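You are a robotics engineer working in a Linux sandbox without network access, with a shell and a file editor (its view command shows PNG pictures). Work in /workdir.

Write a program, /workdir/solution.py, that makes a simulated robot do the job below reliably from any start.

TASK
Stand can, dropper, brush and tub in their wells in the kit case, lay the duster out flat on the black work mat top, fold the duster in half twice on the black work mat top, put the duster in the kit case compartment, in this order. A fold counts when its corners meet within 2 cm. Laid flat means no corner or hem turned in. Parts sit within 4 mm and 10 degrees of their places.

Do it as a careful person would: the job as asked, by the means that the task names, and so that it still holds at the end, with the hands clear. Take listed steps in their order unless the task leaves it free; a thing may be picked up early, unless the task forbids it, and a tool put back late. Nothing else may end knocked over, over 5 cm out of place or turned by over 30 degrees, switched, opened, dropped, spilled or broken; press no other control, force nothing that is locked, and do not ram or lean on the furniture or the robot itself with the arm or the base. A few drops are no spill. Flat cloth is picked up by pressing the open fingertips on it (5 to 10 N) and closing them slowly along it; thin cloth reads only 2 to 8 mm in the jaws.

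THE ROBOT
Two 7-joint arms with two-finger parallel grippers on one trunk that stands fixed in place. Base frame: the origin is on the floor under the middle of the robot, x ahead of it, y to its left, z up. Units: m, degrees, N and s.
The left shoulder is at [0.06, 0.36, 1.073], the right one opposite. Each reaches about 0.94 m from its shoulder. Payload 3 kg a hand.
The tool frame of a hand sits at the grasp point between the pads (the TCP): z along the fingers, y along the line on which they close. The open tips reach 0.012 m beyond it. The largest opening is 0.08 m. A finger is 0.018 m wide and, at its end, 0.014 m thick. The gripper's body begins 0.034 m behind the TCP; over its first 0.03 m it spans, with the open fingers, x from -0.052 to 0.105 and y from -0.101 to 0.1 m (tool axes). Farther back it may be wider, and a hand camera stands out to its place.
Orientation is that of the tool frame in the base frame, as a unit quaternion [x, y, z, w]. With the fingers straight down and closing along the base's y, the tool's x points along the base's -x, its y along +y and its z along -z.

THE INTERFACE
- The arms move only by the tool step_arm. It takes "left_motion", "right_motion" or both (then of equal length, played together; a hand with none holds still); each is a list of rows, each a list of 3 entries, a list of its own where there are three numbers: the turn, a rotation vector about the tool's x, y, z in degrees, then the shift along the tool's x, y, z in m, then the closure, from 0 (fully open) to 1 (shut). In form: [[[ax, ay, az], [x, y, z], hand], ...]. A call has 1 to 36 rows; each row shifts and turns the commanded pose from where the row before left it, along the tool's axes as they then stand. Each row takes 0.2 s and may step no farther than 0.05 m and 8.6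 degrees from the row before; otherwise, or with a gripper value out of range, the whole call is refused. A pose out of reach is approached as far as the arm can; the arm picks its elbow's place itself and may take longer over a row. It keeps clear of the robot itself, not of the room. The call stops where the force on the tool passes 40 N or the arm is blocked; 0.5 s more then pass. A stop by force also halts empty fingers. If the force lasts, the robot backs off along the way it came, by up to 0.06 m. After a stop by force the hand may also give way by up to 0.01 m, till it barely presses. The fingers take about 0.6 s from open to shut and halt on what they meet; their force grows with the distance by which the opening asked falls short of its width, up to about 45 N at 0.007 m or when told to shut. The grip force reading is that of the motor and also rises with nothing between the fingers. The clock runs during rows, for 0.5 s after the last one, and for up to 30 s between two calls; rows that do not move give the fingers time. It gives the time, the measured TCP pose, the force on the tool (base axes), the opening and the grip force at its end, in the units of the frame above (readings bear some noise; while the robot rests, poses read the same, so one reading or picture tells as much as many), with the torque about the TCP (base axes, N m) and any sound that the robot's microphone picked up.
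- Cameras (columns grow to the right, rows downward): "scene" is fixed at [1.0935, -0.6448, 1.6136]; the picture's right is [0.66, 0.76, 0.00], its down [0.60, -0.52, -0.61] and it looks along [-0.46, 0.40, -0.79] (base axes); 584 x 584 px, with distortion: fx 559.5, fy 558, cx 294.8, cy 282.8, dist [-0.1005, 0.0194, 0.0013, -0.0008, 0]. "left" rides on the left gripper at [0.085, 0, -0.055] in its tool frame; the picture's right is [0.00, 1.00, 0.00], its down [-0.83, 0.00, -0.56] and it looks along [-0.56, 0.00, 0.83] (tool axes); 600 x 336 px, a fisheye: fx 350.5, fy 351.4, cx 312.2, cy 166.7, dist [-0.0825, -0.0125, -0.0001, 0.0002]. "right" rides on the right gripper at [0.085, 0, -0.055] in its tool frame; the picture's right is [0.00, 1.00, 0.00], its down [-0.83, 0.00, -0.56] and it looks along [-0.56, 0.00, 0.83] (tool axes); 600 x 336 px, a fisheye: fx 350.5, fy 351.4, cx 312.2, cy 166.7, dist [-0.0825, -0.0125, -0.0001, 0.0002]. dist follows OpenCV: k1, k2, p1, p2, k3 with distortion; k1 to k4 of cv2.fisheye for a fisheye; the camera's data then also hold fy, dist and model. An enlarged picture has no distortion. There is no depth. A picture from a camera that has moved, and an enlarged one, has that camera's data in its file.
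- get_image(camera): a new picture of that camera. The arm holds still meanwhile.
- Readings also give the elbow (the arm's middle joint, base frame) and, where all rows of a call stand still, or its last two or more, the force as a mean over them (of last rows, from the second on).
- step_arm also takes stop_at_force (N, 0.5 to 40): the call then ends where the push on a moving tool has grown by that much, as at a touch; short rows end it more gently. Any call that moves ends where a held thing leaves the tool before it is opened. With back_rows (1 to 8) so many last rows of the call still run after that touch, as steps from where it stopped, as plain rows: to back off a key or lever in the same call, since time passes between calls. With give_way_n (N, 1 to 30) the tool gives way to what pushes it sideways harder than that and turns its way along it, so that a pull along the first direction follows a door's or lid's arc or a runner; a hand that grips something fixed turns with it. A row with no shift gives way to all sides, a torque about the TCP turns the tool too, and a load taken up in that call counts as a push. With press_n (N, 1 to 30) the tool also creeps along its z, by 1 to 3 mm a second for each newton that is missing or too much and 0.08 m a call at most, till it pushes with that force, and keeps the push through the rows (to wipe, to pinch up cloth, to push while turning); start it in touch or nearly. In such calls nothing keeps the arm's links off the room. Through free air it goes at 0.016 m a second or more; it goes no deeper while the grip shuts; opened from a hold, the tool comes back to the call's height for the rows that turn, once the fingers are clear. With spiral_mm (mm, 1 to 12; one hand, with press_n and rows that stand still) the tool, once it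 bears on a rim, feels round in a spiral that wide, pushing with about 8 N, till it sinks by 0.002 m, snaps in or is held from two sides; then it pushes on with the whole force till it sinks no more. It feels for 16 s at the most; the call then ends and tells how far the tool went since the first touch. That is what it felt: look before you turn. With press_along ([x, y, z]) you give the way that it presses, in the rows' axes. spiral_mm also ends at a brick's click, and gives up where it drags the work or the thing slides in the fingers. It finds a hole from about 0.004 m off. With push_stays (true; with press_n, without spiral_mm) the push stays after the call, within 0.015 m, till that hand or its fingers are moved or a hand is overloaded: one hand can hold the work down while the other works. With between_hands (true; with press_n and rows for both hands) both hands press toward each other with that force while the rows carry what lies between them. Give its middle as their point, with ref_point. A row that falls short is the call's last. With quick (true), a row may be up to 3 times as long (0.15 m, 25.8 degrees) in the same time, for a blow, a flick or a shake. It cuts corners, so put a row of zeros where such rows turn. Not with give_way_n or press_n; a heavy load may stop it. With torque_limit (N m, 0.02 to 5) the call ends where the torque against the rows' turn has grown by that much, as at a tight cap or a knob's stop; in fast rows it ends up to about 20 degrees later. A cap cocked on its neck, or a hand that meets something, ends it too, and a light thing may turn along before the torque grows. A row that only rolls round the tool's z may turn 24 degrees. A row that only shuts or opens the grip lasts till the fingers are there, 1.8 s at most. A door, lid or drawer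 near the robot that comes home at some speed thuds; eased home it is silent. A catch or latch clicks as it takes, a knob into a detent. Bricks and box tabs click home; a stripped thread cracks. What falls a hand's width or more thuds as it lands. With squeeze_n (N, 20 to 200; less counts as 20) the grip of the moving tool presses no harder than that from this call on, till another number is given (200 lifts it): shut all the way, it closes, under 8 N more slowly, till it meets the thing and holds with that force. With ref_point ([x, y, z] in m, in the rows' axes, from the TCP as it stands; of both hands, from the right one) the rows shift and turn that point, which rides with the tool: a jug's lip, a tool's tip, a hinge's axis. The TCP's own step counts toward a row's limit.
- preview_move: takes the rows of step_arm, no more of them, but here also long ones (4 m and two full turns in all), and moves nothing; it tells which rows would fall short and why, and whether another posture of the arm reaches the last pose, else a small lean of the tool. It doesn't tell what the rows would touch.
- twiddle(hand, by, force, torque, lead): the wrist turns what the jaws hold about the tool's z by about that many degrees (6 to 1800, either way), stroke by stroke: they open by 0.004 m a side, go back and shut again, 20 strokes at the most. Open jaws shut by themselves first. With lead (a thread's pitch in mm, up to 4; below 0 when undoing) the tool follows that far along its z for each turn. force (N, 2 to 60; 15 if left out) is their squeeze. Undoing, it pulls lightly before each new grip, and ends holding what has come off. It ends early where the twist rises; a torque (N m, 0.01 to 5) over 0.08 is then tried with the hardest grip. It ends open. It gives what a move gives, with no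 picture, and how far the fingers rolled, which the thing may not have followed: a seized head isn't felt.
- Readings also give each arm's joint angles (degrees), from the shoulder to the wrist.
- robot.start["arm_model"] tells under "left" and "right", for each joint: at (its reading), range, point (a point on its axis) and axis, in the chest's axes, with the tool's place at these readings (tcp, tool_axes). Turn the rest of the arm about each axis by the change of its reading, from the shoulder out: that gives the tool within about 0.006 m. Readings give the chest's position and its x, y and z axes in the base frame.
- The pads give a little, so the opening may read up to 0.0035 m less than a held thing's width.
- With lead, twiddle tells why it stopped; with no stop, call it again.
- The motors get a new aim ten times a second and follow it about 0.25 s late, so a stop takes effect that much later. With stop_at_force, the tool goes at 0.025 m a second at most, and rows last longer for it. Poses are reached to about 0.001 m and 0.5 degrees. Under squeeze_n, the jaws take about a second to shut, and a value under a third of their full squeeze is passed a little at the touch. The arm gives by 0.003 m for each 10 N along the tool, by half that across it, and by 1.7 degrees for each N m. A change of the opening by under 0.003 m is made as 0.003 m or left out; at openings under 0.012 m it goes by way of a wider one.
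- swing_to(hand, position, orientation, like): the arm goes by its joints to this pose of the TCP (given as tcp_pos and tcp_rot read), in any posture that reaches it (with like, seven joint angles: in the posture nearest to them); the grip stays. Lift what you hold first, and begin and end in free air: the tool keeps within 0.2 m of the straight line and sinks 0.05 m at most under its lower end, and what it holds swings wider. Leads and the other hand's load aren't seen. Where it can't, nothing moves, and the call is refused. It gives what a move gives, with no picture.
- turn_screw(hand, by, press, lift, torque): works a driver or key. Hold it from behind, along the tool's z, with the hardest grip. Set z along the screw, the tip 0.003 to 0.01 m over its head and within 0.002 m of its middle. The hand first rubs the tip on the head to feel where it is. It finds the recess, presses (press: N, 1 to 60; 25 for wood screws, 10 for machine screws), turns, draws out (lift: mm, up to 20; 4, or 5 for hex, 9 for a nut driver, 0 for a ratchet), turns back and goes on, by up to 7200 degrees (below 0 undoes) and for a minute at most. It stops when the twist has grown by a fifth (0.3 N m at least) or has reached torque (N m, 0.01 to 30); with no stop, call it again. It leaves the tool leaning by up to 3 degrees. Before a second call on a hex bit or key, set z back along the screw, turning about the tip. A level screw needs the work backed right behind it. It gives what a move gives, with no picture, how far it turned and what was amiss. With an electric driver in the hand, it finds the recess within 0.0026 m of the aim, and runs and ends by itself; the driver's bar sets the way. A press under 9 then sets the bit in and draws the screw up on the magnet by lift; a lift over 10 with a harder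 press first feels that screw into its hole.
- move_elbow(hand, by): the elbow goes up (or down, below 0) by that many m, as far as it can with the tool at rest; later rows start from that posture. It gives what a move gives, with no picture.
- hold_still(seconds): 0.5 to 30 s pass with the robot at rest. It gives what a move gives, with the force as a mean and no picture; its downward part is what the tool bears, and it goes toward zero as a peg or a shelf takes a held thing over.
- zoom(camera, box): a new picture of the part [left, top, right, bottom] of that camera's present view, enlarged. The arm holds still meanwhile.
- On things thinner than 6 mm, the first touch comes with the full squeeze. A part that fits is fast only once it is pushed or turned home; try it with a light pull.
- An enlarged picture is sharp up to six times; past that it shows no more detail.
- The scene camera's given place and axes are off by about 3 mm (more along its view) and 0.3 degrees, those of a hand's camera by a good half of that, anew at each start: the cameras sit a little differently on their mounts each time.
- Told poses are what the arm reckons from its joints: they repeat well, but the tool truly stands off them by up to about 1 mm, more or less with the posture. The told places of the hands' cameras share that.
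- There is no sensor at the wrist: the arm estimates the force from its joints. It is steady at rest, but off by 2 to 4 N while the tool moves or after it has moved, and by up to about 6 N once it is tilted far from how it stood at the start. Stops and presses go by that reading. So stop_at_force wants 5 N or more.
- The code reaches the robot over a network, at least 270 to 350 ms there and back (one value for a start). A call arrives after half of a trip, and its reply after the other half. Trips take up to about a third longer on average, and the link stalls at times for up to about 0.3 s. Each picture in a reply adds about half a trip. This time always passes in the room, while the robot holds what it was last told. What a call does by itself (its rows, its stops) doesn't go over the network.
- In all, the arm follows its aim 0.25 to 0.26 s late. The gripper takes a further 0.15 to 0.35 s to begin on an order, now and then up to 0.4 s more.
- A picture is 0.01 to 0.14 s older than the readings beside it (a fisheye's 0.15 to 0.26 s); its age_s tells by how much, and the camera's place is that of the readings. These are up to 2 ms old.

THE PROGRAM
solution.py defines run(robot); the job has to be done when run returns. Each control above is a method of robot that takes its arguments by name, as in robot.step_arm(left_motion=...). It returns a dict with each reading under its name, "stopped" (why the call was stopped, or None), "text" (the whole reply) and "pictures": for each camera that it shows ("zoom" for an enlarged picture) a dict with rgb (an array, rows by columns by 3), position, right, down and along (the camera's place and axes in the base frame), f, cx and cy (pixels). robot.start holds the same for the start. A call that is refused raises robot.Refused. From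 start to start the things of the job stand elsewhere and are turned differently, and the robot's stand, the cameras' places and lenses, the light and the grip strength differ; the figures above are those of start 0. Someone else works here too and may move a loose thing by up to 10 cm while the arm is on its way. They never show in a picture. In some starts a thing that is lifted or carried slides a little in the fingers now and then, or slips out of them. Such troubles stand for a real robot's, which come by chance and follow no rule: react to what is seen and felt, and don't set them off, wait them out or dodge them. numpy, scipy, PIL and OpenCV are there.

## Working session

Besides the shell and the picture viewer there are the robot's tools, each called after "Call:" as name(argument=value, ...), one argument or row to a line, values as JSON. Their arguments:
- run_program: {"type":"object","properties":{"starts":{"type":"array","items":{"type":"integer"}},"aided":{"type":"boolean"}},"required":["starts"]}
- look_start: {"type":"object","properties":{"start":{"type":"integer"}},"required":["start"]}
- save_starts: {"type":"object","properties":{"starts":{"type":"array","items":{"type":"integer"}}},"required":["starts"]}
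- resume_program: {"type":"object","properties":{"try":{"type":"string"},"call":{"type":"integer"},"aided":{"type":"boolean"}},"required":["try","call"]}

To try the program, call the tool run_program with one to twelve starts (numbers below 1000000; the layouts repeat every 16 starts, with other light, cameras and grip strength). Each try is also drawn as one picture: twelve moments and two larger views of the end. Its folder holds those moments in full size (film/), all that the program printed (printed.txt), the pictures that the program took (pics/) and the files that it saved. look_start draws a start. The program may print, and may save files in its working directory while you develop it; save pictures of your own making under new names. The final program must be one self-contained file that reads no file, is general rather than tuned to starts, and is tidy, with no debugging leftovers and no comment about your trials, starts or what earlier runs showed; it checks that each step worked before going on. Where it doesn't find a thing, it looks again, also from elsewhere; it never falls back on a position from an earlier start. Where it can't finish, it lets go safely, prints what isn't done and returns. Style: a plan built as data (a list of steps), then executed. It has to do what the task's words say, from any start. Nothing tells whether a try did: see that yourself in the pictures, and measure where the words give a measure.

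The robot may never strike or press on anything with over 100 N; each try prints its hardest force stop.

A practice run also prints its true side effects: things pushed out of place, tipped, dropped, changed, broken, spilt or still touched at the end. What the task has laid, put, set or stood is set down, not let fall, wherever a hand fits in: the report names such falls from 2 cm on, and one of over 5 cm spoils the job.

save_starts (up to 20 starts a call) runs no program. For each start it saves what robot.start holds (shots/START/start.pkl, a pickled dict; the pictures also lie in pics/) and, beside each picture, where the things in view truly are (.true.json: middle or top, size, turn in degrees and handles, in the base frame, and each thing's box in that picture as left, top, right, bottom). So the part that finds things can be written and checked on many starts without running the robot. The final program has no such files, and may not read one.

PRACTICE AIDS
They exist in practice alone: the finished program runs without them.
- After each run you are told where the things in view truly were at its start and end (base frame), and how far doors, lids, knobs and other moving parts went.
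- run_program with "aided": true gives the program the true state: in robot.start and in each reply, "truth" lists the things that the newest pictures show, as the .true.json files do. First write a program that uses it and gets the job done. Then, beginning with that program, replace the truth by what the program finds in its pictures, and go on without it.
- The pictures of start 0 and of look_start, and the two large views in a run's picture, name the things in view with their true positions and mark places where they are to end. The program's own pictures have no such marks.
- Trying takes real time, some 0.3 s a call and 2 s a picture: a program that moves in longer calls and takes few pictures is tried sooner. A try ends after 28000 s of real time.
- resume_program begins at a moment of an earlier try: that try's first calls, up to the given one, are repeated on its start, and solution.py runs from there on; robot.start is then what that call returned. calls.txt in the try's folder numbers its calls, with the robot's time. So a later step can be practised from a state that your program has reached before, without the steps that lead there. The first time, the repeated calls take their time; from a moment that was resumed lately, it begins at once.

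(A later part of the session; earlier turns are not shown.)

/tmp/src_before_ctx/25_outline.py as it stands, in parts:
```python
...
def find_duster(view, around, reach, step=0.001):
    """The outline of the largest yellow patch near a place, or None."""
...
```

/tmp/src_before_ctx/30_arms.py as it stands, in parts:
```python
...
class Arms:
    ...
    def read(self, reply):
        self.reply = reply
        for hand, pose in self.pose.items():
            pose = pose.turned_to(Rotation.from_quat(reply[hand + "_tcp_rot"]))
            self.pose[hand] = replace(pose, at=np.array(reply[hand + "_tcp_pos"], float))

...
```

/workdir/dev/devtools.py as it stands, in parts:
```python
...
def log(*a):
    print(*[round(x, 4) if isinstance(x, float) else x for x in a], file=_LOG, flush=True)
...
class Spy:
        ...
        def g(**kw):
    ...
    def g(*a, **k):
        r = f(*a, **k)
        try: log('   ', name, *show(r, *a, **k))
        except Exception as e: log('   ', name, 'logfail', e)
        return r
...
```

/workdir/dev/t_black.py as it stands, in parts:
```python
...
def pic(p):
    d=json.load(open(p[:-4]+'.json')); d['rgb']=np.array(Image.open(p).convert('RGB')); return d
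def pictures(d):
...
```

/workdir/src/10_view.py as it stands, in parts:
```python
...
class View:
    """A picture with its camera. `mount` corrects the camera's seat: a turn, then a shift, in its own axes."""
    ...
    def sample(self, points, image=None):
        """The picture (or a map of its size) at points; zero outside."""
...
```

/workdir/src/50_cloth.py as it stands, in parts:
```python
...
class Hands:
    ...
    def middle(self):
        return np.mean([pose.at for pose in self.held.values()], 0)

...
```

```bash
cd /workdir; cat > dev/t_f7.py <<'EOF'
"""fold 2: corner movement at the lift, relative to the strip"""
import sys,json,numpy as np,glob,re
f=lambda X:' '.join(f"{v:4.0f}" for v in X)
for run in sys.argv[1:]:
  for d in sorted(glob.glob(f'/workdir/runs/{run}')):
    L=open(d+'/log.txt').read().splitlines(); R=[json.loads(l[4:]) for l in L if l.startswith('REC')]
    s=[r for r in R if r.get('aim')==3 and r['got']==3]; l=[r for r in R if r['tag']=='lift' and 'again' in r['stage']]
    if not (s and l): continue
    C=np.array(s[0]['C']); D=np.array(l[0]['C']); a=np.array(l[0]['right'])-l[0]['left']; a[2]=0; a/=np.linalg.norm(a); t=np.array([-a[1],a[0],0])
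    r=np.array(l[0]['right'])
    i=next(k for k,x in enumerate(L) if '===== fold the duster again' in x); P=[x for x in L[i:i+12] if x.startswith('#')]
    W=[' '.join(re.findall(r'w0\.0\d+ g[\d.]+',x)).replace('w0.','') + ' z'+'/'.join(re.findall(r'\[[-\d.]+,[-\d.]+,0\.7(\d+)\] F',x)) for x in P[2:6] if 'get_image' not in x and '0.79' not in x]
    print(d.split('/')[-1][4:], 'before t', f((C-r)@t*1e3), 'a', f((C-r)@a*1e3), '| lift t', f((D-r)@t*1e3), 'a', f((D-r)@a*1e3), '|', *W[:3], re.findall(r'f2 \d+', open(d+'/printed.txt').read()))
EOF
python3 dev/t_f7.py '086_*'; cat dev/sq2.py
```

```text
start208 before t  133 -137 -135  133 a   18   10   12   23 | lift t   93  -96  -94   94 a   21   14   17   25 | 0036 g27.1 0042 g27.0 z583/573 ['f2 12']
start209 before t  131 -138 -134  133 a   17    9   15   20 | lift t  100 -103  -94   96 a   14    4   15   19 | 0391 g0.1 0403 g0.1 z  z  z []
start211 before t  131 -138 -135  133 a   15    6    9   20 | lift t   88  -96  -92   90 a   16   12   14   23 | 0066 g4.9 0035 g43.6 z588/574 0062 g1.9 z589 0038 g14.9 z639 ['f2 28']
start212 before t  135 -136 -136  131 a   21   10   12    3 | lift t   93  -89  -87   83 a   28   20   24   11 | 0031 g24.2 0078 g3.7 z582/576 0051 g6.2 z591 0039 g33.6 z595 ['f2 26']
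start215 before t  134 -134 -133  136 a   14    7    9   22 | lift t   92  -91  -90   94 a   14   10   14   20 | 0086 g8.4 0045 g34.6 z586/582 0067 g17.6 z609 0038 g34.4 z631 ['f2 14']
start216 before t  131 -139 -136  133 a   13    7    9   20 | lift t   90  -89  -87   93 a   15   14   17   20 | 0036 g30.6 0072 g5.5 z59/579 0043 g37.0 z592 ['f2 19']
start217 before t  131 -137 -135  135 a   17    8   10   22 | lift t   93  -90  -89   96 a   18   17   19   22 | 0034 g42.4 0071 g5.0 z587/573 0044 g42.1 z586 ['f2 14']
start218 before t  132 -137 -136  134 a   15    9   11   23 | lift t   94  -95  -93   97 a   17   11   13   21 | 0035 g36.8 0046 g32.0 z585/577 ['f2 14']
start219 before t  134 -135 -134  134 a   14    7    9   23 | lift t   94  -93  -92   94 a   15   12   15   24 | 0035 g29.1 0041 g29.1 z584/578 ['f2 18']
start223 before t  130 -140 -136  133 a   20    5   11   24 | lift t  101 -102  -94   98 a   11    5   13   19 | 0033 g33.5 0042 g8.2 z584/579 0033 g44.2 z582 ['f2 36']
"""sq2.py aims size cols run...: top views round the duster (no truth needed)"""
exec(open('/workdir/dev/t_black.py').read().split("if __name__")[0])
aims,size,cols=sys.argv[1],int(sys.argv[2]),int(sys.argv[3]); ims=[]
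for run in sys.argv[4:]:
    P=list(pictures('/workdir/runs/'+run))
    for aim in aims:
        c=[(p,m) for p,m,ls in P if any(l.strip().startswith('JUDGE '+aim) for l in ls)]
        if not c: continue
        v=View(pic(c[0][0]),c[0][1]); o=find_duster(v,np.array([0.72,-0.55 if aim=='5' else -0.17,0]),0.25); R=0.1 if aim in '45' else 0.165
        g=np.linspace(R,-R,size); X,Y=np.meshgrid(g+o.middle[0],g+o.middle[1],indexing='ij')
        im=np.clip(v.sample(np.stack([X,Y,np.full_like(X,0.746)],-1)),0,255).astype(np.uint8)[...,::-1].copy()
        cv2.putText(im,run[4:],(3,12),0,0.45,(255,255,255),1); ims.append(im)
ims+= [np.zeros_like(ims[0])]*(-len(ims)%cols)
cv2.imwrite('/tmp/m.png',np.vstack([np.hstack(ims[i:i+cols]) for i in range(0,len(ims),cols)]))
```

```bash
cd /workdir && awk '/===== lay the duster flat/,0' runs/086_start213/log.txt | grep -E "JUDGE|=====" | cut -c1-60 | head -40; awk '/===== lay the duster flat/,0' runs/086_start212/log.txt | grep -E "JUDGE|=====" | cut -c1-60 | head -12; awk '/===== fold the duster again/,0' runs/086_start209/log.txt | cut -c1-330 | grep -v "^REC" | head -50
```

```text
===== lay the duster flat call 108
   JUDGE 1 1 0.93 96 {'name': 'duster', 'centre': [0.716, -0
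   JUDGE 2 1 0.943 101 {'name': 'duster', 'centre': [0.704, 
   JUDGE 2 1 0.942 101 {'name': 'duster', 'centre': [0.695, 
===== recover lay the duster flat call 131
   JUDGE 0 0 0.942 102 {'name': 'duster', 'centre': [0.695, 
===== open the duster out on the mat call 134
   JUDGE 1 1 0.771 107 {'name': 'duster', 'centre': [0.739, 
===== lay the duster flat call 145
   JUDGE 1 1 0.901 129 {'name': 'duster', 'centre': [0.709, 
   JUDGE 2 1 0.93 127 {'name': 'duster', 'centre': [0.686, -
   JUDGE 2 1 0.93 125 {'name': 'duster', 'centre': [0.668, -
===== recover lay the duster flat call 169
   JUDGE 0 0 0.931 126 {'name': 'duster', 'centre': [0.668, 
===== open the duster out on the mat call 172
   JUDGE 1 1 0.743 113 {'name': 'duster', 'centre': [0.747, 
===== lay the duster flat call 183
   JUDGE 1 1 0.94 102 {'name': 'duster', 'centre': [0.718, -
   JUDGE 2 1 0.949 101 {'name': 'duster', 'centre': [0.709, 
   JUDGE 2 1 0.947 101 {'name': 'duster', 'centre': [0.699, 
===== recover lay the duster flat call 206
   JUDGE 0 0 0.951 99 {'name': 'duster', 'centre': [0.699, -
===== open the duster out on the mat call 209
   JUDGE 1 1 0.724 95 {'name': 'duster', 'centre': [0.735, -
===== lay the duster flat call 220
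   JUDGE 1 1 0.872 124 {'name': 'duster', 'centre': [0.697, 
===== recover lay the duster flat call 231
   JUDGE 0 0 0.872 127 {'name': 'duster', 'centre': [0.697, 
===== open the duster out on the mat call 234
   JUDGE 1 1 0.721 115 {'name': 'duster', 'centre': [0.748, 
===== lay the duster flat call 246
   JUDGE 1 1 0.925 97 {'name': 'duster', 'centre': [0.716, -
   JUDGE 2 1 0.936 96 {'name': 'duster', 'centre': [0.701, -
   JUDGE 2 1 0.934 100 {'name': 'duster', 'centre': [0.692, 
===== recover lay the duster flat call 269
   JUDGE 0 0 0.933 100 {'name': 'duster', 'centre': [0.692, 
===== open the duster out on the mat call 272
   JUDGE 1 1 0.733 96 {'name': 'duster', 'centre': [0.739, -
===== lay the duster flat call 284
   JUDGE 1 1 0.919 121 {'name': 'duster', 'centre': [0.711, 
===== lay the duster flat call 112
   JUDGE 1 1 0.935 97 {'name': 'duster', 'centre': [0.717, -
   JUDGE 2 1 0.95 98 {'name': 'duster', 'centre': [0.7, -0.1
   JUDGE 2 1 0.946 103 {'name': 'duster', 'centre': [0.686, 
===== recover lay the duster flat call 136
   JUDGE 0 0 0.947 102 {'name': 'duster', 'centre': [0.686, 
===== open the duster out on the mat call 139
   JUDGE 1 1 0.807 99 {'name': 'duster', 'centre': [0.739, -
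===== lay the duster flat call 150
   JUDGE 1 1 0.997 99 {'name': 'duster', 'centre': [0.729, -
   JUDGE 2 2 1.005 99 {'name': 'duster', 'centre': [0.72, -0
===== fold the duster once call 167
===== fold the duster again call 169
#170 t=358.4 real=505 l27,r27   | l [0.678,-0.1165,0.8123] F[-0.6,0.2,2.2] w0.0603 g0.0 J[28,54,12,83,-38,24,46] | r [0.781,-0.1506,0.7805] F[0.7,-0.6,-0.2] w0.0583 g0.0 J[-18,91,78,56,-78,83,-123]
    extra {'left hand out of reach, approached as far as the arm can': 'row 27 (row 27: the arm would meet the other arm; short by 0.03 m and 0.0 degrees)'}
TROUBLE the left arm fell short
===== recover fold the duster again call 170
#171 hold_still seconds=0.5
#172 t=366.9 real=512 l29,r29   | l [0.5201,0.2499,1.0398] F[0.8,-0.7,0.5] w0.0391 g0.1 J[-15,-12,28,136,7,55,-82] | r [0.5498,-0.1381,1.1319] F[-0.8,-0.6,0.4] w0.0403 g0.1 J[-63,37,104,112,-36,81,50]
#173 swing_to hand=right,position=[0.5498, -0.1381, 1.1319],orientation=[-0.0039999520008639836, 0.9999880002159958, 0.0019999760004295606, -0.00199997600042956],like=[0, 0, 0, 120, 0, 60, 0.45836379150820084]
#174 zoom camera=right,box=[175, 17, 445, 287]
   JUDGE 3 3 0.495 104 {'name': 'duster', 'centre': [0.74, -0.139, 0.744], 'corners': [[0.756, -0.284, 0.745], [0.847, -0.033, 0.744], [0.724, 0.008, 0.752], [0.632, -0.244, 0.756]], 'top_z': 0.756, 'own_corners': [[0.847, -0.033, 0.744], [0.756, -0.284, 0.745], [0.749, -0.286, 0.743], [0.843, -0.034, 0.743]], 'lies_open': 0.53}
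===== fold the duster again call 174
#175 t=377.7 real=520 l27,r27   | l [0.6853,-0.1178,0.7851] F[2.3,1.2,0.2] w0.0606 g0.0 J[28,58,12,79,-39,23,46] | r [0.7816,-0.1516,0.7807] F[-0.5,-1.8,-0.4] w0.0583 g0.0 J[-8,73,43,58,-41,69,-130]
#176 t=380.2 real=525 l4,r4,stop_at_force=7   | l [0.685,-0.1179,0.7611] F[0.4,0.8,1.4] w0.0565 g0.0 J[29,61,10,77,-40,22,46] | r [0.782,-0.151,0.7596] F[0.0,-1.9,-0.3] w0.0583 g0.1 J[-7,75,42,56,-41,68,-131]
#177 t=385.0 real=536 l18,r18,press_n=7,press_along=[0.2699744342665277, -0.001962127275658224, 0.9628654915921654]   | l [0.6869,-0.1198,0.7584] F[1.2,1.8,7.6] w0.0035 g27.9 J[29,62,10,76,-40,22,46] | r [0.7833,-0.1509,0.7577] F[0.1,-0.5,4.9] w0.0035 g38.9 J[-7,75,42,56,-41,67,-131]
#178 t=386.2 real=541 l2,r2   | l [0.6863,-0.1186,0.7933] F[1.5,-0.3,1.0] w0.0035 g28.3 J[28,57,11,80,-39,24,45] | r [0.7849,-0.1521,0.7879] F[0.0,-0.2,-3.1] w0.0035 g38.6 J[3,85,43,26,-34,89,-141]
    extra {'right hand out of reach, approached as far as the arm can': 'row 2 (row 2: the arm is stretched; short by 0.006 m and 2.0 degrees)'}
#179 get_image camera=left
#180 get_image camera=right
#181 t=389.0 real=552 l5,r5   | l [0.687,-0.1204,0.8974] F[-0.4,0.1,0.7] w0.0035 g28.1 J[25,46,16,84,-35,31,41] | r [0.7834,-0.1519,0.8751] F[0.5,-1.9,-0.6] w0.0035 g38.8 J[4,78,41,25,-30,97,-140]
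    extra {'right hand out of reach, approached as far as the arm can': 'row 5 (row 5: the arm is stretched; short by 0.022 m and 0.0 degrees)'}
TROUBLE the right arm fell short
===== recover fold the duster again call 181
#182 hold_still seconds=0.5
#183 t=392.8 real=567 l6,r6   | l [0.5481,-0.1096,1.0302] F[0.4,0.8,1.2] w0.0035 g28.3 J[24,17,22,111,-30,34,46] | r [0.645,-0.1426,1.0305] F[-1.8,-1.3,-1.5] w0.0035 g39.5 J[-23,33,50,90,-13,81,-131]
#184 t=397.4 real=582 l15,r15   | l [0.7804,-0.1096,0.7951] F[-0.2,1.0,2.3] w0.0035 g28.2 J[37,71,-10,58,-60,13,73] | r [0.8628,-0.1413,0.8062] F[-0.8,-2.0,0.3] w0.0035 g38.8 J[7,85,30,24,-28,66,-142]
    extra {'right hand out of reach, approached as far as the arm can': 'row 15 (row 15: the arm is stretched; short by 0.017 m and 1.0 degrees)'}
===== recover fold the duster again call 184
#185 hold_still seconds=0.5
#186 t=403.9 real=597 l11,r11   | l [0.7802,-0.1094,0.8953] F[-0.4,0.4,2.1] w0.0302 g0.1 J[36,58,-6,68,-58,16,66] | r [0.8635,-0.1408,0.9061] F[-1.1,-0.9,-0.2] w0.0299 g0.0 J[3,71,32,37,-28,68,-139]
#187 t=410.1 real=602 l27,r27   | l [0.5192,0.2497,1.0385] F[1.4,-1.6,-0.4] w0.0391 g0.1 J[-8,-12,21,136,5,55,-80] | r [0.5487,-0.1394,1.1308] F[-1.0,-1.8,-1.2] w0.0389 g0.0 J[0,-5,23,115,2,70,23]
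#188 zoom camera=right,box=[177, 19, 447, 289]
   JUDGE 3 0 0.209 154 {'name': 'duster', 'centre': [0.824, -0.136, 0.763], 'corners': [[0.892, -0.174, 0.754], [0.913, -0.13, 0.757], [0.777, -0.084, 0.751], [0.736, -0.161, 0.753]], 'top_z': 0.812, 'own_corners': [[0.853, -0.111, 0.746], [0.829, -0.166, 0.743], [0.79, -0.151, 0.743], [0.81, -0.137, 0.743]], 'lies_open': 0.22}
===== open the duster out on the mat call 188
#189 t=412.5 real=605 l4,r4   | l [0.5195,0.2498,1.0403] F[-0.1,-0.3,0.2] w0.0391 g0.1 J[-8,-11,20,135,5,56,-80] | r [0.6417,-0.1337,1.1316] F[-1.4,-1.7,-2.0] w0.0389 g0.1 J[1,12,23,94,-5,74,24]
#190 zoom camera=right,box=[176, 17, 446, 287]
#191 t=417.5 real=610 l18,r18 STOP row 18 (left hand): the force on the tool passed its limit at 76 N (the readings are from after the stop); the commanded pose is now the measured one  | l [0.8023,-0.0689,0.8116] F[-2.2,5.2,-2.7] w0.0391 g0.2 J[2,80,46,58,42,28,-126] | r [0.7954,-0.1799,0.8058] F[-0.2,-0.4,-2.3] w0.0389 g0.1 J[
    extra {'stops so far': '1, the hardest at 76 N'}
TROUBLE stopped in row 18 (left hand): the force on the tool passed its limit at 76 N (the readings are from after the stop); the commanded pose is now the measured one
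===== recover open the duster out on the mat call 191
#192 hold_still seconds=0.5
#193 t=423.2 real=615 l18,r18   | l [0.5221,0.2537,1.036] F[0.1,-1.1,0.0] w0.0391 g0.0 J[-16,-12,28,136,8,55,-83] | r [0.6421,-0.1343,1.1312] F[-0.4,-1.4,-1.5] w0.0389 g0.1 J[2,12,21,95,-5,74,24]
    extra {'stops so far': '1, the hardest at 76 N'}
#194 zoom camera=right,box=[177, 16, 447, 287]
   JUDGE 0 0 0.205 153 {'name': 'duster', 'centre': [0.824, -0.136, 0.763], 'corners': [[0.892, -0.174, 0.754], [0.913, -0.13, 0.757], [0.777, -0.084, 0.751], [0.736, -0.161, 0.753]], 'top_z': 0.812, 'own_corners': [[0.853, -0.111, 0.746], [0.829, -0.166, 0.743], [0.79, -0.151, 0.743], [0.81, -0.137, 0.743]], 'lies_open': 0.22}
===== open the duster out on the mat call 194
#195 t=425.4 real=618 l3,r3   | l [0.5193,0.2488,1.0402] F[0.8,-0.4,0.6] w0.0391 g0.0 J[-16,-12,28,135,7,56,-82] | r [0.6401,-0.1351,1.132] F[0.6,-1.2,-1.0] w0.0389 g0.1 J[2,12,21,95,-4,74,24]
    extra {'stops so far': '1, the hardest at 76 N'}
#196 zoom camera=right,box=[176, 20, 446, 289]
#197 t=430.3 real=623 l18,r18 STOP row 18 (left hand): the force on the tool passed its limit at 40 N (the readings are from after the stop); the commanded pose is now the measured one  | l [0.7972,-0.067,0.8153] F[-1.0,4.5,0.9] w0.0391 g0.0 J[0,82,48,56,35,35,-119] | r [0.7961,-0.1812,0.816] F[1.1,0.5,0.2] w0.0389 g0.0 J[-2,59,
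    extra {'stops so far': '2, the hardest at 76 N'}
```

```bash
cd /workdir && cat dev/t_black.py | head -30; cat > dev/sq3.py <<'EOF'
"""sq3.py size cols run from to: all top views judged in a run"""
exec(open('/workdir/dev/t_black.py').read().split("if __name__")[0])
size,cols=int(sys.argv[1]),int(sys.argv[2]); ims=[]
for spec in sys.argv[3:]:
    run,a,b=spec.split(':')
    c=[(p,m,[l for l in ls if 'JUDGE' in l][0].split()[1:5]) for p,m,ls in pictures('/workdir/runs/'+run) if any('JUDGE' in l for l in ls)]
    for p,m,t in c[int(a):int(b)]:
        v=View(pic(p),m); o=find_duster(v,np.array([0.72,-0.55 if t[0]=='5' else -0.17,0]),0.25); R=0.1 if t[0] in '45' else 0.175
        g=np.linspace(R,-R,size); X,Y=np.meshgrid(g+o.middle[0],g+o.middle[1],indexing='ij')
        im=np.clip(v.sample(np.stack([X,Y,np.full_like(X,0.746)],-1)),0,255).astype(np.uint8)[...,::-1].copy()
        cv2.putText(im,run[9:]+' '+' '.join(t),(3,12),0,0.45,(255,255,255),1); ims.append(im)
ims+= [np.zeros_like(ims[0])]*(-len(ims)%cols)
cv2.imwrite('/tmp/m.png',np.vstack([np.hstack(ims[i:i+cols]) for i in range(0,len(ims),cols)]))
EOF
python3 dev/sq3.py 300 5 086_start213:0:10 086_start212:0:10
```

```text
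import glob,json,sys,re,os
src=''.join(open(f).read() for f in sorted(glob.glob('/workdir/src/[0-8]*.py'))); exec(src)
from PIL import Image
def pic(p):
    d=json.load(open(p[:-4]+'.json')); d['rgb']=np.array(Image.open(p).convert('RGB')); return d
def pictures(d):
    L=open(d+'/log.txt').read().splitlines()
    P=[p for p in sorted(glob.glob(d+'/pics/*.png'),key=lambda p:int(os.path.basename(p).split('_')[0])) if not os.path.basename(p).startswith('000')]
    I=[i for i,l in enumerate(L) if re.match(r'#\d+ (zoom|get_image)',l)]
    m=[l for l in L if l.startswith('mount')]
    if len(P)!=len(I) or not m: return
    for p,i in zip(P,I):
        j=i+1
        while j<len(L) and L[j].startswith(' '): j+=1
        yield p,np.array(eval(m[-1][6:])),L[i+1:j]
if __name__=='__main__':
  rows=[];fw=[]
  for d in sorted(glob.glob('/workdir/runs/0[78]0_*')+glob.glob('/workdir/runs/068_*')):
    for p,mount,ls in pictures(d):
        f=[l for l in ls if l.strip().startswith('fit_part brush')]
        w=[l for l in ls if l.strip().startswith('fills_well brush')]
        if not (len(f)==2 or w): continue
        v=View(pic(p),mount); r=[]
        if w:
            c=[l for l in ls if 'fit_wells' in l]
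            if not c: continue
            o=np.array(re.search(r'\[(.*?)\]',c[0]).group(1).split(),float); well=Frame(o,0.).to_base(0,BRUSH.well_y,CASE_FLOOR_Z)
            above = replace(BRUSH, bands=BRUSH.bands[1:]); feet = grid(well[:2] - 0.006, well[:2] + 0.007, 0.002, well[2]).reshape(-1, 3)
        else: feet=np.array([re.search(r'\[(.*?)\]',f[1]).group(1).split()],float); above=BRUSH
        for lim in (4.1,4.4,4.6,4.8):
```

View /tmp/m.png

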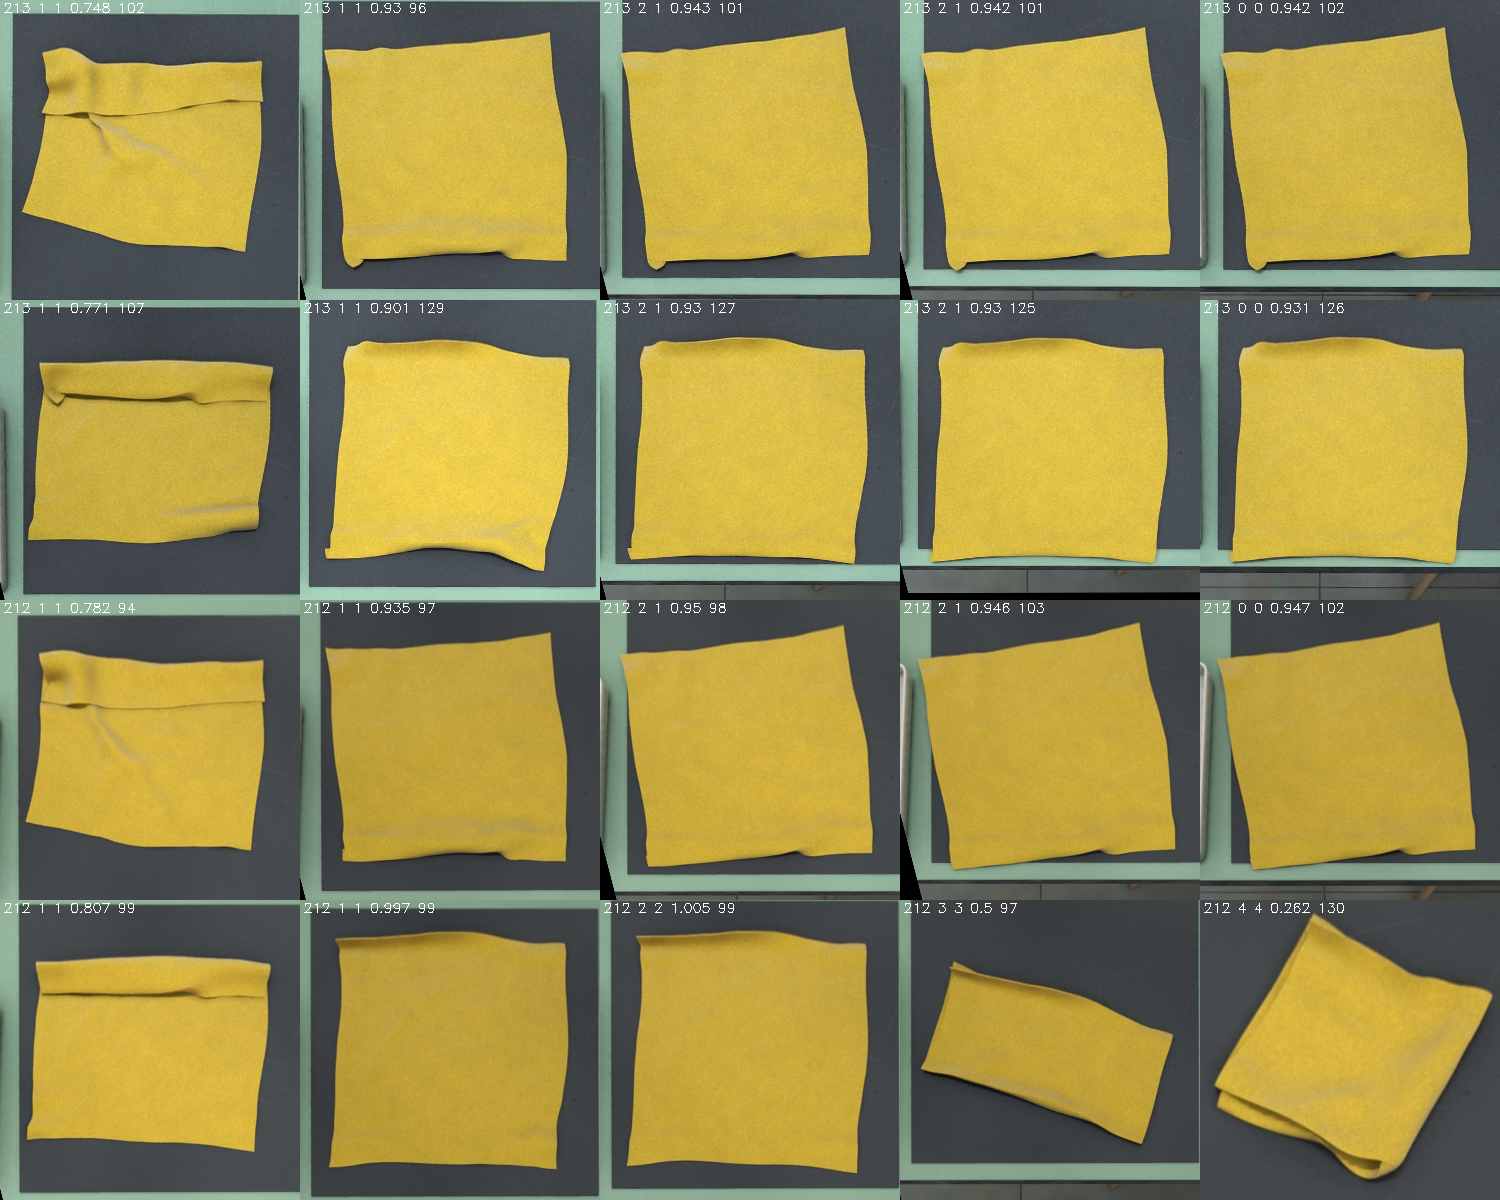

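```bash
cd /workdir && python3 dev/sq3.py 250 6 $(for s in 208 209 211 212 213 215 216 217 218 219 223; do echo 086_start$s:0:2; done) 082_start212:0:2 082_start213:0:2  082_start214:0:2 082_start221:0:2; sed -n '/===== open the duster/,/===== lay the/p' runs/086_start212/log.txt | head -18 | cut -c1-260;  sed -n '/===== open the duster/,/===== lay the/p' runs/082_start212/log.txt | head -16 | cut -c1-260
```

```text
===== open the duster out on the mat call 96
#97 t=157.8 real=199 l1   | l [0.3987,0.4805,1.0498] F[-2.0,1.8,-4.0] w0.08 g0.1 J[10,-36,-28,153,-18,62,-49]
#98 t=159.8 real=201 r6   | r [0.4508,-0.4496,1.0197] F[0.7,0.3,1.0] w0.08 g0.0 J[-45,-26,32,149,16,54,-26]
#99 get_image camera=scene
#100 t=165.2 real=207 l17,r17   | l [0.5202,0.4889,1.04] F[-1.3,-2.5,-0.5] w0.0398 g0.0 J[28,-13,-42,135,-10,56,-98] | r [0.4866,0.1387,1.1331] F[-0.4,0.7,0.3] w0.0398 g0.0 J[-82,-33,115,84,30,83,32]
#101 swing_to hand=right,position=[0.4866, 0.1387, 1.1331],orientation=[-0.0009999930000734994, 0.9999930000734992, 0.0019999860001400087, -0.0029999790002100124],like=[0, 0, 0, 120, 0, 60, 0.11459152082900122]
#102 zoom camera=right,box=[175, 19, 444, 288]
#103 t=176.0 real=217 l17,r17   | l [0.6112,0.2235,0.7853] F[-1.7,0.9,-0.3] w0.0269 g0.0 J[19,33,-3,119,-18,34,-61] | r [0.6052,0.0717,0.7865] F[-1.3,0.9,0.2] w0.0398 g0.0 J[27,46,12,97,2,30,-55]
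#104 t=178.7 real=221 l4,r4,stop_at_force=7   | l [0.6127,0.2234,0.7633] F[-1.0,0.1,-2.2] w0.0257 g0.2 J[19,36,-4,118,-19,31,-60] | r [0.6067,0.0732,0.7628] F[-0.6,1.4,0.1] w0.0398 g0.1 J[27,50,12,95,2,29,-56]
#105 t=188.0 real=249 l14,r14,press_n=7,press_along=[-0.0008993523642838882, -0.00523627625707322, 0.9999858861885424]   | l [0.6132,0.2242,0.7598] F[-3.2,0.7,6.0] w0.0023 g34.5 J[19,36,-4,118,-19,31,-60] | r [0.6068,0.0751,0.7591] F[-1.4,0.6,7.5] w0.0023 g20.
#106 t=189.6 real=255 l4,r4   | l [0.6231,0.2249,0.8158] F[-0.8,0.6,-1.2] w0.0023 g34.3 J[14,30,1,117,-20,38,-61] | r [0.6164,0.074,0.8154] F[-0.1,1.0,0.7] w0.0023 g20.8 J[26,45,13,95,2,34,-55]
#107 t=191.8 real=262 l7,r7   | l [0.6096,0.2147,1.0199] F[-0.2,0.9,-3.3] w0.0023 g33.8 J[7,6,8,118,-1,55,-74] | r [0.611,-0.0163,1.0199] F[-0.3,1.0,-0.8] w0.0023 g20.6 J[23,20,10,99,-4,61,-56]
#108 t=193.9 real=271 l7,r7   | l [0.568,-0.0179,1.0296] F[0.5,1.1,-2.4] w0.0023 g34.1 J[22,17,17,102,-6,61,-50] | r [0.5686,-0.2498,1.0309] F[-0.3,1.1,-0.4] w0.0023 g21.3 J[10,-2,2,127,0,55,-78]
#109 t=197.9 real=283 l15,r15   | l [0.7977,-0.0193,0.7958] F[-1.3,0.7,-3.8] w0.0023 g33.7 J[27,65,2,63,-25,32,-44] | r [0.7993,-0.2503,0.7964] F[-1.0,0.6,-0.8] w0.0023 g20.6 J[12,50,-4,96,-7,10,-74]
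#110 t=202.0 real=289 l11,r11   | l [0.7974,-0.0185,0.8956] F[-2.9,-0.2,-4.0] w0.0406 g0.1 J[26,54,4,69,-24,37,-46] | r [0.7992,-0.25,0.8967] F[-0.8,-0.1,0.3] w0.0406 g0.1 J[11,38,-3,99,-7,18,-75]
#111 t=206.2 real=292 l17,r17   | l [0.5206,0.2504,1.0398] F[1.3,0.1,-0.8] w0.0406 g0.1 J[4,-11,9,135,2,55,-78] | r [0.5372,-0.1436,1.1276] F[0.6,0.1,-1.8] w0.0406 g0.2 J[27,-6,-2,117,-1,69,25]
#112 zoom camera=right,box=[178, 19, 448, 288]
   JUDGE 1 1 0.782 94 {'name': 'duster', 'centre': [0.751, -0.129, 0.745], 'corners': [[0.838, -0.261, 0.743], [0.835, -0.007, 0.749], [0.656, 0.016, 0.743], [0.621, -0.249, 0.743]], 'top_z': 0.769, 'own_corners': [[0.793, -0.005, 0.749], [0.795, -0.266, 0.744
===== open the duster out on the mat call 131
#132 t=242.5 real=335 l19,r19   | l [0.5202,0.4886,1.0398] F[-2.2,0.6,-2.8] w0.0402 g0.0 J[22,-12,-37,134,-9,56,-99] | r [0.4861,0.1368,1.1353] F[-1.3,0.2,-1.4] w0.0402 g0.0 J[8,25,51,86,-19,78,61]
#133 zoom camera=right,box=[177, 16, 445, 284]
#134 t=247.9 real=343 l17,r17   | l [0.6091,0.2227,0.7846] F[-1.2,0.9,-1.8] w0.0269 g0.0 J[35,34,-18,120,-3,32,-72] | r [0.603,0.0734,0.785] F[-0.4,0.3,0.0] w0.0402 g0.1 J[-3,60,46,94,-46,40,-27]
#135 t=250.1 real=348 l4,r4,stop_at_force=7   | l [0.6108,0.2234,0.7646] F[-0.5,0.1,-0.9] w0.0261 g0.0 J[34,37,-18,119,-2,30,-71] | r [0.6045,0.073,0.7639] F[-0.5,0.6,0.0] w0.0402 g0.0 J[-2,63,45,93,-47,38,-27]
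#136 t=256.3 real=368 l14,r14,press_n=7,press_along=[-5.498588345076979e-05, -0.0027236989498270713, 0.9999962892134067]   | l [0.6123,0.2243,0.7593] F[0.7,-1.4,5.9] w0.0023 g26.1 J[33,38,-16,118,-2,29,-72] | r [0.6067,0.0751,0.759] F[-1.1,0.6,9.0] w0.0023 g23
#137 t=257.9 real=374 l4,r4   | l [0.6209,0.2253,0.8143] F[0.2,1.0,0.2] w0.0023 g26.0 J[33,31,-18,118,-4,35,-72] | r [0.6149,0.0736,0.8136] F[-1.2,1.4,-0.5] w0.0023 g23.7 J[-3,58,47,93,-44,42,-29]
#138 t=260.1 real=381 l7,r7   | l [0.6102,0.2146,1.0197] F[-2.8,-0.3,-3.7] w0.0023 g26.4 J[30,7,-16,118,2,56,-76] | r [0.6101,-0.0162,1.0206] F[0.4,0.6,0.0] w0.0023 g23.6 J[-18,35,61,98,-33,68,-38]
#139 t=263.0 real=388 l7,r7   | l [0.5692,-0.019,1.0314] F[-2.0,-0.4,-1.9] w0.0023 g26.0 J[44,17,-8,103,3,60,-56] | r [0.5692,-0.2514,1.0285] F[-0.5,-0.1,0.6] w0.0023 g23.4 J[-82,17,98,127,-20,57,-64]
#140 t=267.6 real=401 l15,r15   | l [0.7985,-0.0194,0.7943] F[-2.3,2.3,-3.2] w0.0023 g25.9 J[37,67,-14,63,-2,31,-54] | r [0.8011,-0.2534,0.7964] F[-1.9,-0.4,0.2] w0.0023 g23.4 J[-20,57,32,90,-66,25,-39]
#141 t=271.2 real=406 l11,r11   | l [0.7985,-0.0191,0.8938] F[-0.3,1.2,-2.2] w0.0402 g0.0 J[38,55,-14,68,-3,36,-56] | r [0.7999,-0.2534,0.8954] F[-0.8,-0.5,-0.5] w0.0406 g0.2 J[-26,47,40,95,-59,32,-45]
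#142 t=276.1 real=411 l17,r17   | l [0.5202,0.251,1.0389] F[-0.4,1.0,-0.2] w0.0402 g0.0 J[30,-11,-16,136,-4,55,-74] | r [0.541,-0.1478,1.1284] F[-0.3,-0.5,1.0] w0.0406 g0.1 J[-40,-13,60,117,12,70,14]
#143 swing_to hand=right,position=[0.541, -0.1478, 1.1284],orientation=[-0.0029999715004061195, 0.9999905001353729, 0.0029999715003716978, 0.0009999905001238994],like=[0, 0, 0, 120, 0, 60, 0.34377364576003183]
#144 zoom camera=right,box=[175, 15, 445, 285]
   JUDGE 1 1 0.817 94 None
===== lay the duster flat call 144
```

View /tmp/m.png

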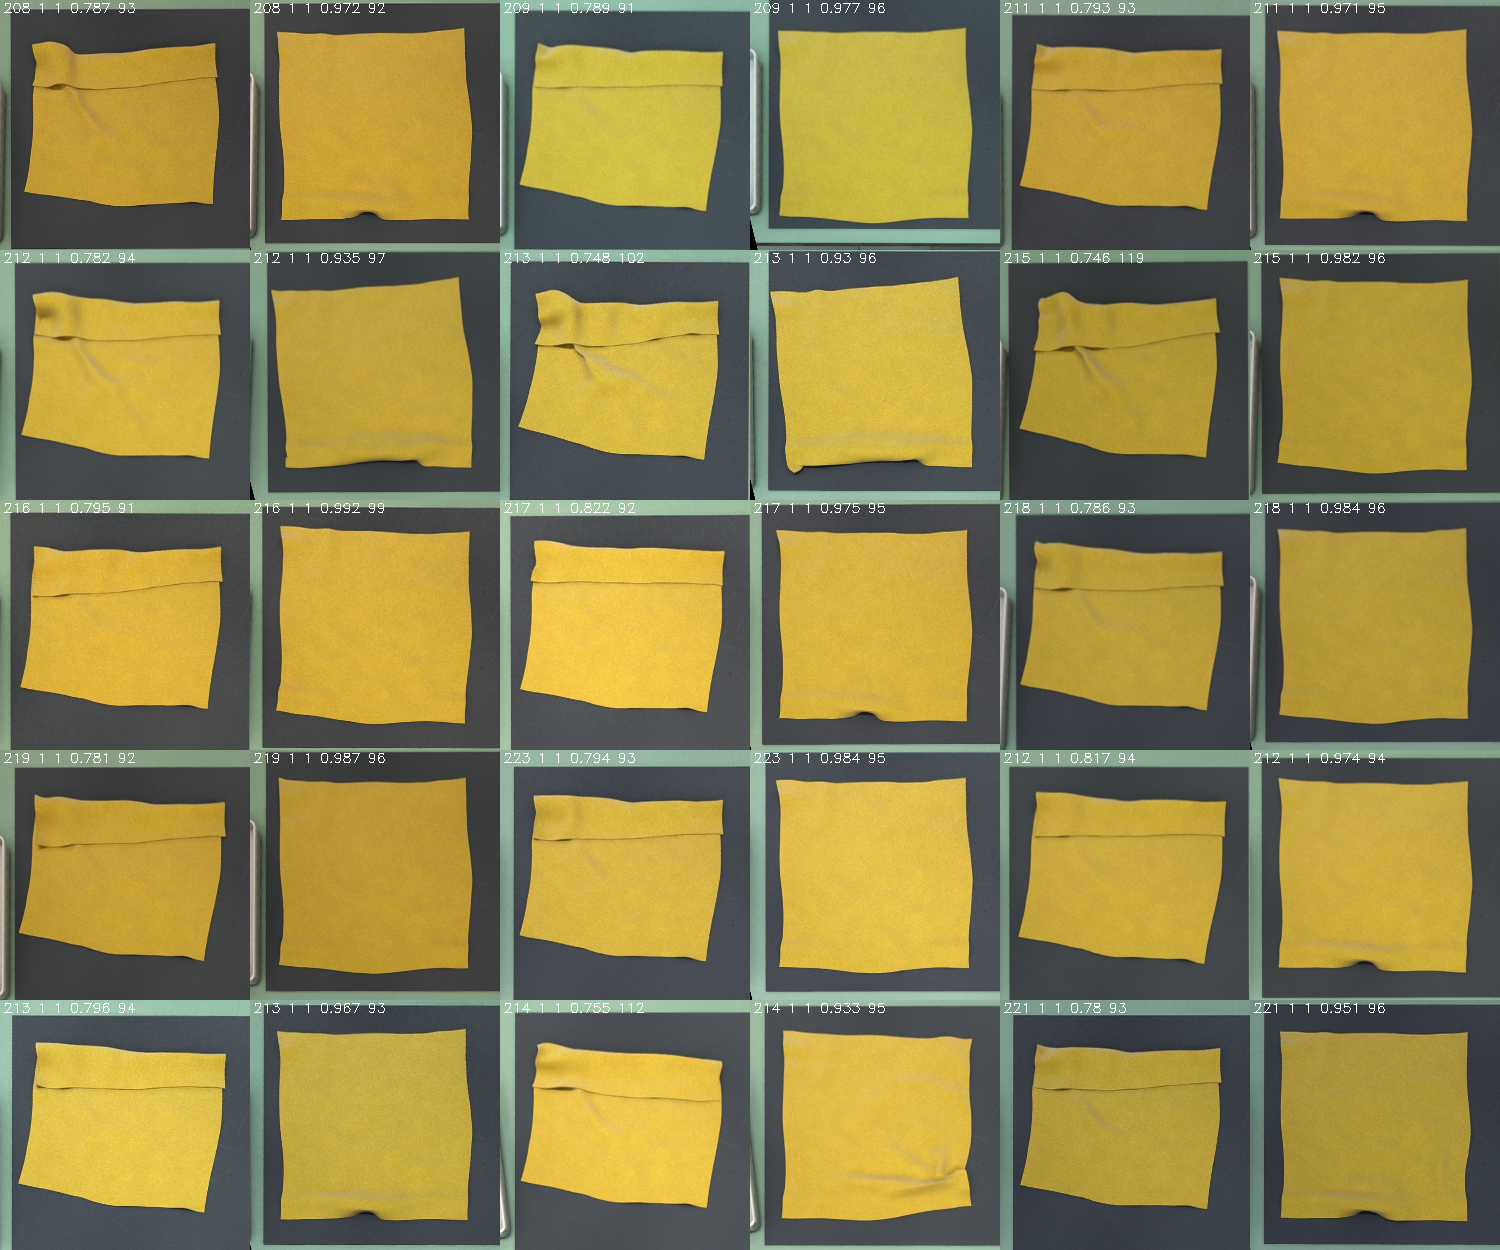

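```bash
cd /workdir && for d in runs/086_* runs/082_* runs/070_*; do echo -n "${d:5} "; awk '/===== lay the duster flat/{f=1} f&&/^#|JUDGE/{print} f&&/JUDGE/{exit}' $d/log.txt | python3 -c "
import sys,re
L=sys.stdin.read().splitlines()
print(*[ '/'.join(a[3:]+'g'+b for a,b in re.findall(r'w0(\.00\d+) g(\d+)',l)) for l in L if re.search(r'w0\.00',l)][:6], L[-1].split()[3] if L else '')"; done; sed -n '/===== lay the duster flat/,/JUDGE/p' runs/086_start213/log.txt | head -14 | cut -c1-270
```

```text
086_start208 24g27/28g9 24g27 24g27/24g27 24g27/24g26 24g27/22g27 24g27/22g26 0.972
086_start209 23g26/23g31 23g26/23g30 23g26/23g30 23g27/23g30 23g26/23g30 0.977
086_start211 22g41/26g9 21g43 22g42/21g43 22g42/21g44 22g41/2g43 22g41/21g43 0.971
086_start212 27g10/23g27 23g34 23g34/23g27 23g33/23g27 23g33/23g27 23g33/23g27 0.935
086_start213 24g15/24g25 24g16/24g24 24g16/24g25 24g15/24g25 24g16/24g25 0.93
086_start215 24g23/22g34 24g22/22g35 24g23/22g35 24g23/22g35 24g23/22g35 0.982
086_start216 22g34/22g33 22g34/22g32 22g34/22g33 22g34/22g32 22g34/22g33 0.992
086_start217 23g36/21g41 23g36/21g42 23g36/21g41 21g36/21g42 21g36/21g42 0.975
086_start218 24g27/24g36 24g27/24g36 24g27/24g37 24g27/24g36 24g27/24g36 0.984
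086_start219 27g7/24g27 24g29 24g29/24g27 24g28/24g27 24g29/24g27 24g28/24g27 0.987
086_start220 
086_start223 21g44/24g27 21g44/24g27 21g43/24g27 21g43/24g27 21g43/24g26 0.984
082_start208 24g19/32g4 22g27 24g18/22g26 24g19/22g27 24g19/22g27 24g19/22g27 0.965
082_start209 23g29/23g24 23g28/23g24 23g29/23g25 23g28/23g24 23g28/23g25 0.96
082_start210 32g3/26g16 26g15 26g15/26g16 26g14/26g16 26g14/26g15 26g14/26g15 0.986
082_start211 
082_start212 23g34/23g23 23g34/23g23 23g33/23g22 23g33/23g22 23g34/23g23 0.974
082_start213 24g17/24g33 24g16/24g33 24g17/24g34 24g17/21g34 24g17/21g34 0.967
082_start214 29g7/29g9 22g28/25g21 22g28/25g21 25g29/25g22 22g29/25g22 22g29/25g21 0.933
082_start215 26g15/22g29 26g15/22g30 26g15/22g29 26g15/22g29 26g15/22g30 0.986
082_start216 22g33/22g34 22g33/22g34 22g33/22g33 22g33/22g33 22g33/22g33 0.966
082_start217 27g10/21g42 21g42 21g42/21g42 23g41/21g41 21g42/21g42 21g41/21g42 0.987
082_start218 24g32/24g31 24g33/24g31 24g33/24g32 24g33/24g31 24g33/24g31 0.985
082_start221 25g20/23g31 25g21/23g31 25g20/23g31 25g21/23g30 25g20/23g31 0.951
070_start1 29g5/22g39 24g27 24g28/22g39 24g27/22g38 24g28/22g39 24g28/22g39 0.985
070_start10 3g4/32g3 25g16/25g22 25g16/25g23 25g16/25g22 25g17/25g23 25g16/25g23 0.983
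070_start11 26g23/23g22 23g23/23g22 26g23/23g22 23g23/23g22 23g23/23g22 0.982
070_start12 24g31/39g7 24g30 24g32/24g31 24g32/24g30 24g31/24g30 24g31/24g30 0.985
070_start14 23g30/23g29 23g30/23g30 23g30/23g30 23g30/23g30 23g30/23g30 0.992
070_start15 46g4/23g24 23g28 23g28/23g23 23g28/23g23 23g28/23g23 23g28/23g24 0.986
070_start4 26g12/24g23 26g12/24g24 26g12/24g24 26g12/24g24 26g12/24g24 0.974
070_start5 26g16/24g24 26g16/24g25 26g16/24g25 26g16/24g24 26g16/24g24 0.974
070_start6 24g22/24g28 24g22/24g28 24g22/24g28 24g22/24g27 24g22/24g27 0.978
070_start7 68g2/3g4 26g11/24g22 26g11/24g22 26g11/24g23 26g10/24g23 26g11/24g22 0.987
070_start8 25g13/22g36 25g13/22g37 25g13/22g37 25g13/22g37 25g13/22g36 0.954
070_start9 67g2/23g24 25g11 25g11/23g23 25g11/23g24 25g10/23g24 25g10/23g24 0.96
===== lay the duster flat call 108
#109 t=196.3 real=281 l16,r16   | l [0.6888,-0.0128,0.7791] F[-0.7,0.9,-0.8] w0.0403 g0.1 J[37,55,-8,78,9,48,-74] | r [0.6481,-0.2434,0.7781] F[-0.1,0.2,-0.3] w0.0403 g0.1 J[4,36,7,115,-8,30,-63]
#110 t=197.9 real=283 l4,r4,stop_at_force=7   | l [0.6896,-0.0134,0.7578] F[-0.4,0.2,-0.1] w0.0403 g0.1 J[37,58,-8,76,9,46,-74] | r [0.6494,-0.2418,0.7586] F[1.7,-0.3,-1.2] w0.0403 g0.1 J[4,39,7,113,-8,28,-62]
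#111 t=201.6 real=291 l14,r14,press_n=7,press_along=[0.001401747550987635, -0.0001278095032421117, 0.9999990093837765]   | l [0.7097,-0.0172,0.7561] F[-2.0,1.8,6.5] w0.0024 g15.6 J[35,62,-8,69,9,49,-74] | r [0.6697,-0.2453,0.7563] F[-0.9,-1.0,7.0] w0.0024 g25.6 J[4,42,6
#112 t=204.6 real=299 l11,r11   | l [0.7112,-0.0178,0.9997] F[-0.7,0.9,-0.6] w0.0024 g16.2 J[35,43,-7,66,5,72,-72] | r [0.6686,-0.247,0.9996] F[-0.1,-1.8,-1.3] w0.0024 g24.4 J[1,16,10,108,-4,56,-67]
#113 t=207.3 real=307 l9,r9   | l [0.8767,-0.0125,1.0049] F[0.1,1.8,-0.3] w0.0024 g16.4 J[29,57,-8,58,11,24,-71] | r [0.8823,-0.2468,1.0088] F[1.6,1.1,-0.1] w0.0024 g25.0 J[2,49,10,60,-9,54,-78]
#114 t=211.7 real=319 l18,r18   | l [0.6455,-0.0185,0.7685] F[-0.8,1.2,0.8] w0.0024 g15.8 J[40,50,-8,89,9,40,-62] | r [0.6462,-0.2496,0.7671] F[0.6,-0.8,-1.0] w0.0024 g25.3 J[2,38,8,115,-12,28,-71]
#115 t=213.1 real=323 l3,r3   | l [0.6536,-0.0184,0.7574] F[-1.5,1.3,0.6] w0.0024 g16.4 J[39,53,-8,87,9,41,-62] | r [0.6537,-0.2502,0.7581] F[-0.2,0.6,-0.1] w0.0024 g25.2 J[2,40,8,113,-12,28,-71]
#116 t=216.7 real=331 l14,r14,press_n=4,press_along=[-0.0021126538901413347, -0.0007022286629067597, 0.999997521781152]   | l [0.6278,-0.0189,0.7568] F[1.8,1.4,4.6] w0.0522 g0.0 J[40,50,-7,93,10,38,-62] | r [0.6291,-0.2496,0.7561] F[2.6,-0.2,3.8] w0.0514 g0.0 J[2,37,8,1
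#117 t=218.3 real=335 l4,r4   | l [0.6272,0.0067,0.8543] F[0.9,0.8,0.4] w0.0522 g0.1 J[39,36,-8,100,7,44,-62] | r [0.6285,-0.2745,0.8541] F[-0.1,0.0,-0.3] w0.0518 g0.1 J[-3,24,12,122,-9,35,-75]
#118 t=222.8 real=339 l16,r16   | l [0.5194,0.2478,1.0419] F[-0.6,1.4,1.2] w0.0399 g0.0 J[33,-11,-19,135,-4,56,-73] | r [0.5379,-0.1447,1.13] F[-0.8,0.1,-0.1] w0.0399 g0.0 J[4,-7,19,117,2,69,22]
#119 zoom camera=right,box=[176, 18, 445, 287]
   JUDGE 1 1 0.93 96 {'name': 'duster', 'centre': [0.716, -0.125, 0.744], 'corners': [[0.593, -0.264, 0.743], [0.862, -0.244, 0.743], [0.84, 0.022, 0.743], [0.582, -0.015, 0.752]], 'top_z': 0.759, 'own_corners': [[0.84, 0.022, 0.743], [0.862, -0.244, 0.743], [0.593, -0.
===== lay the duster flat call 145
```

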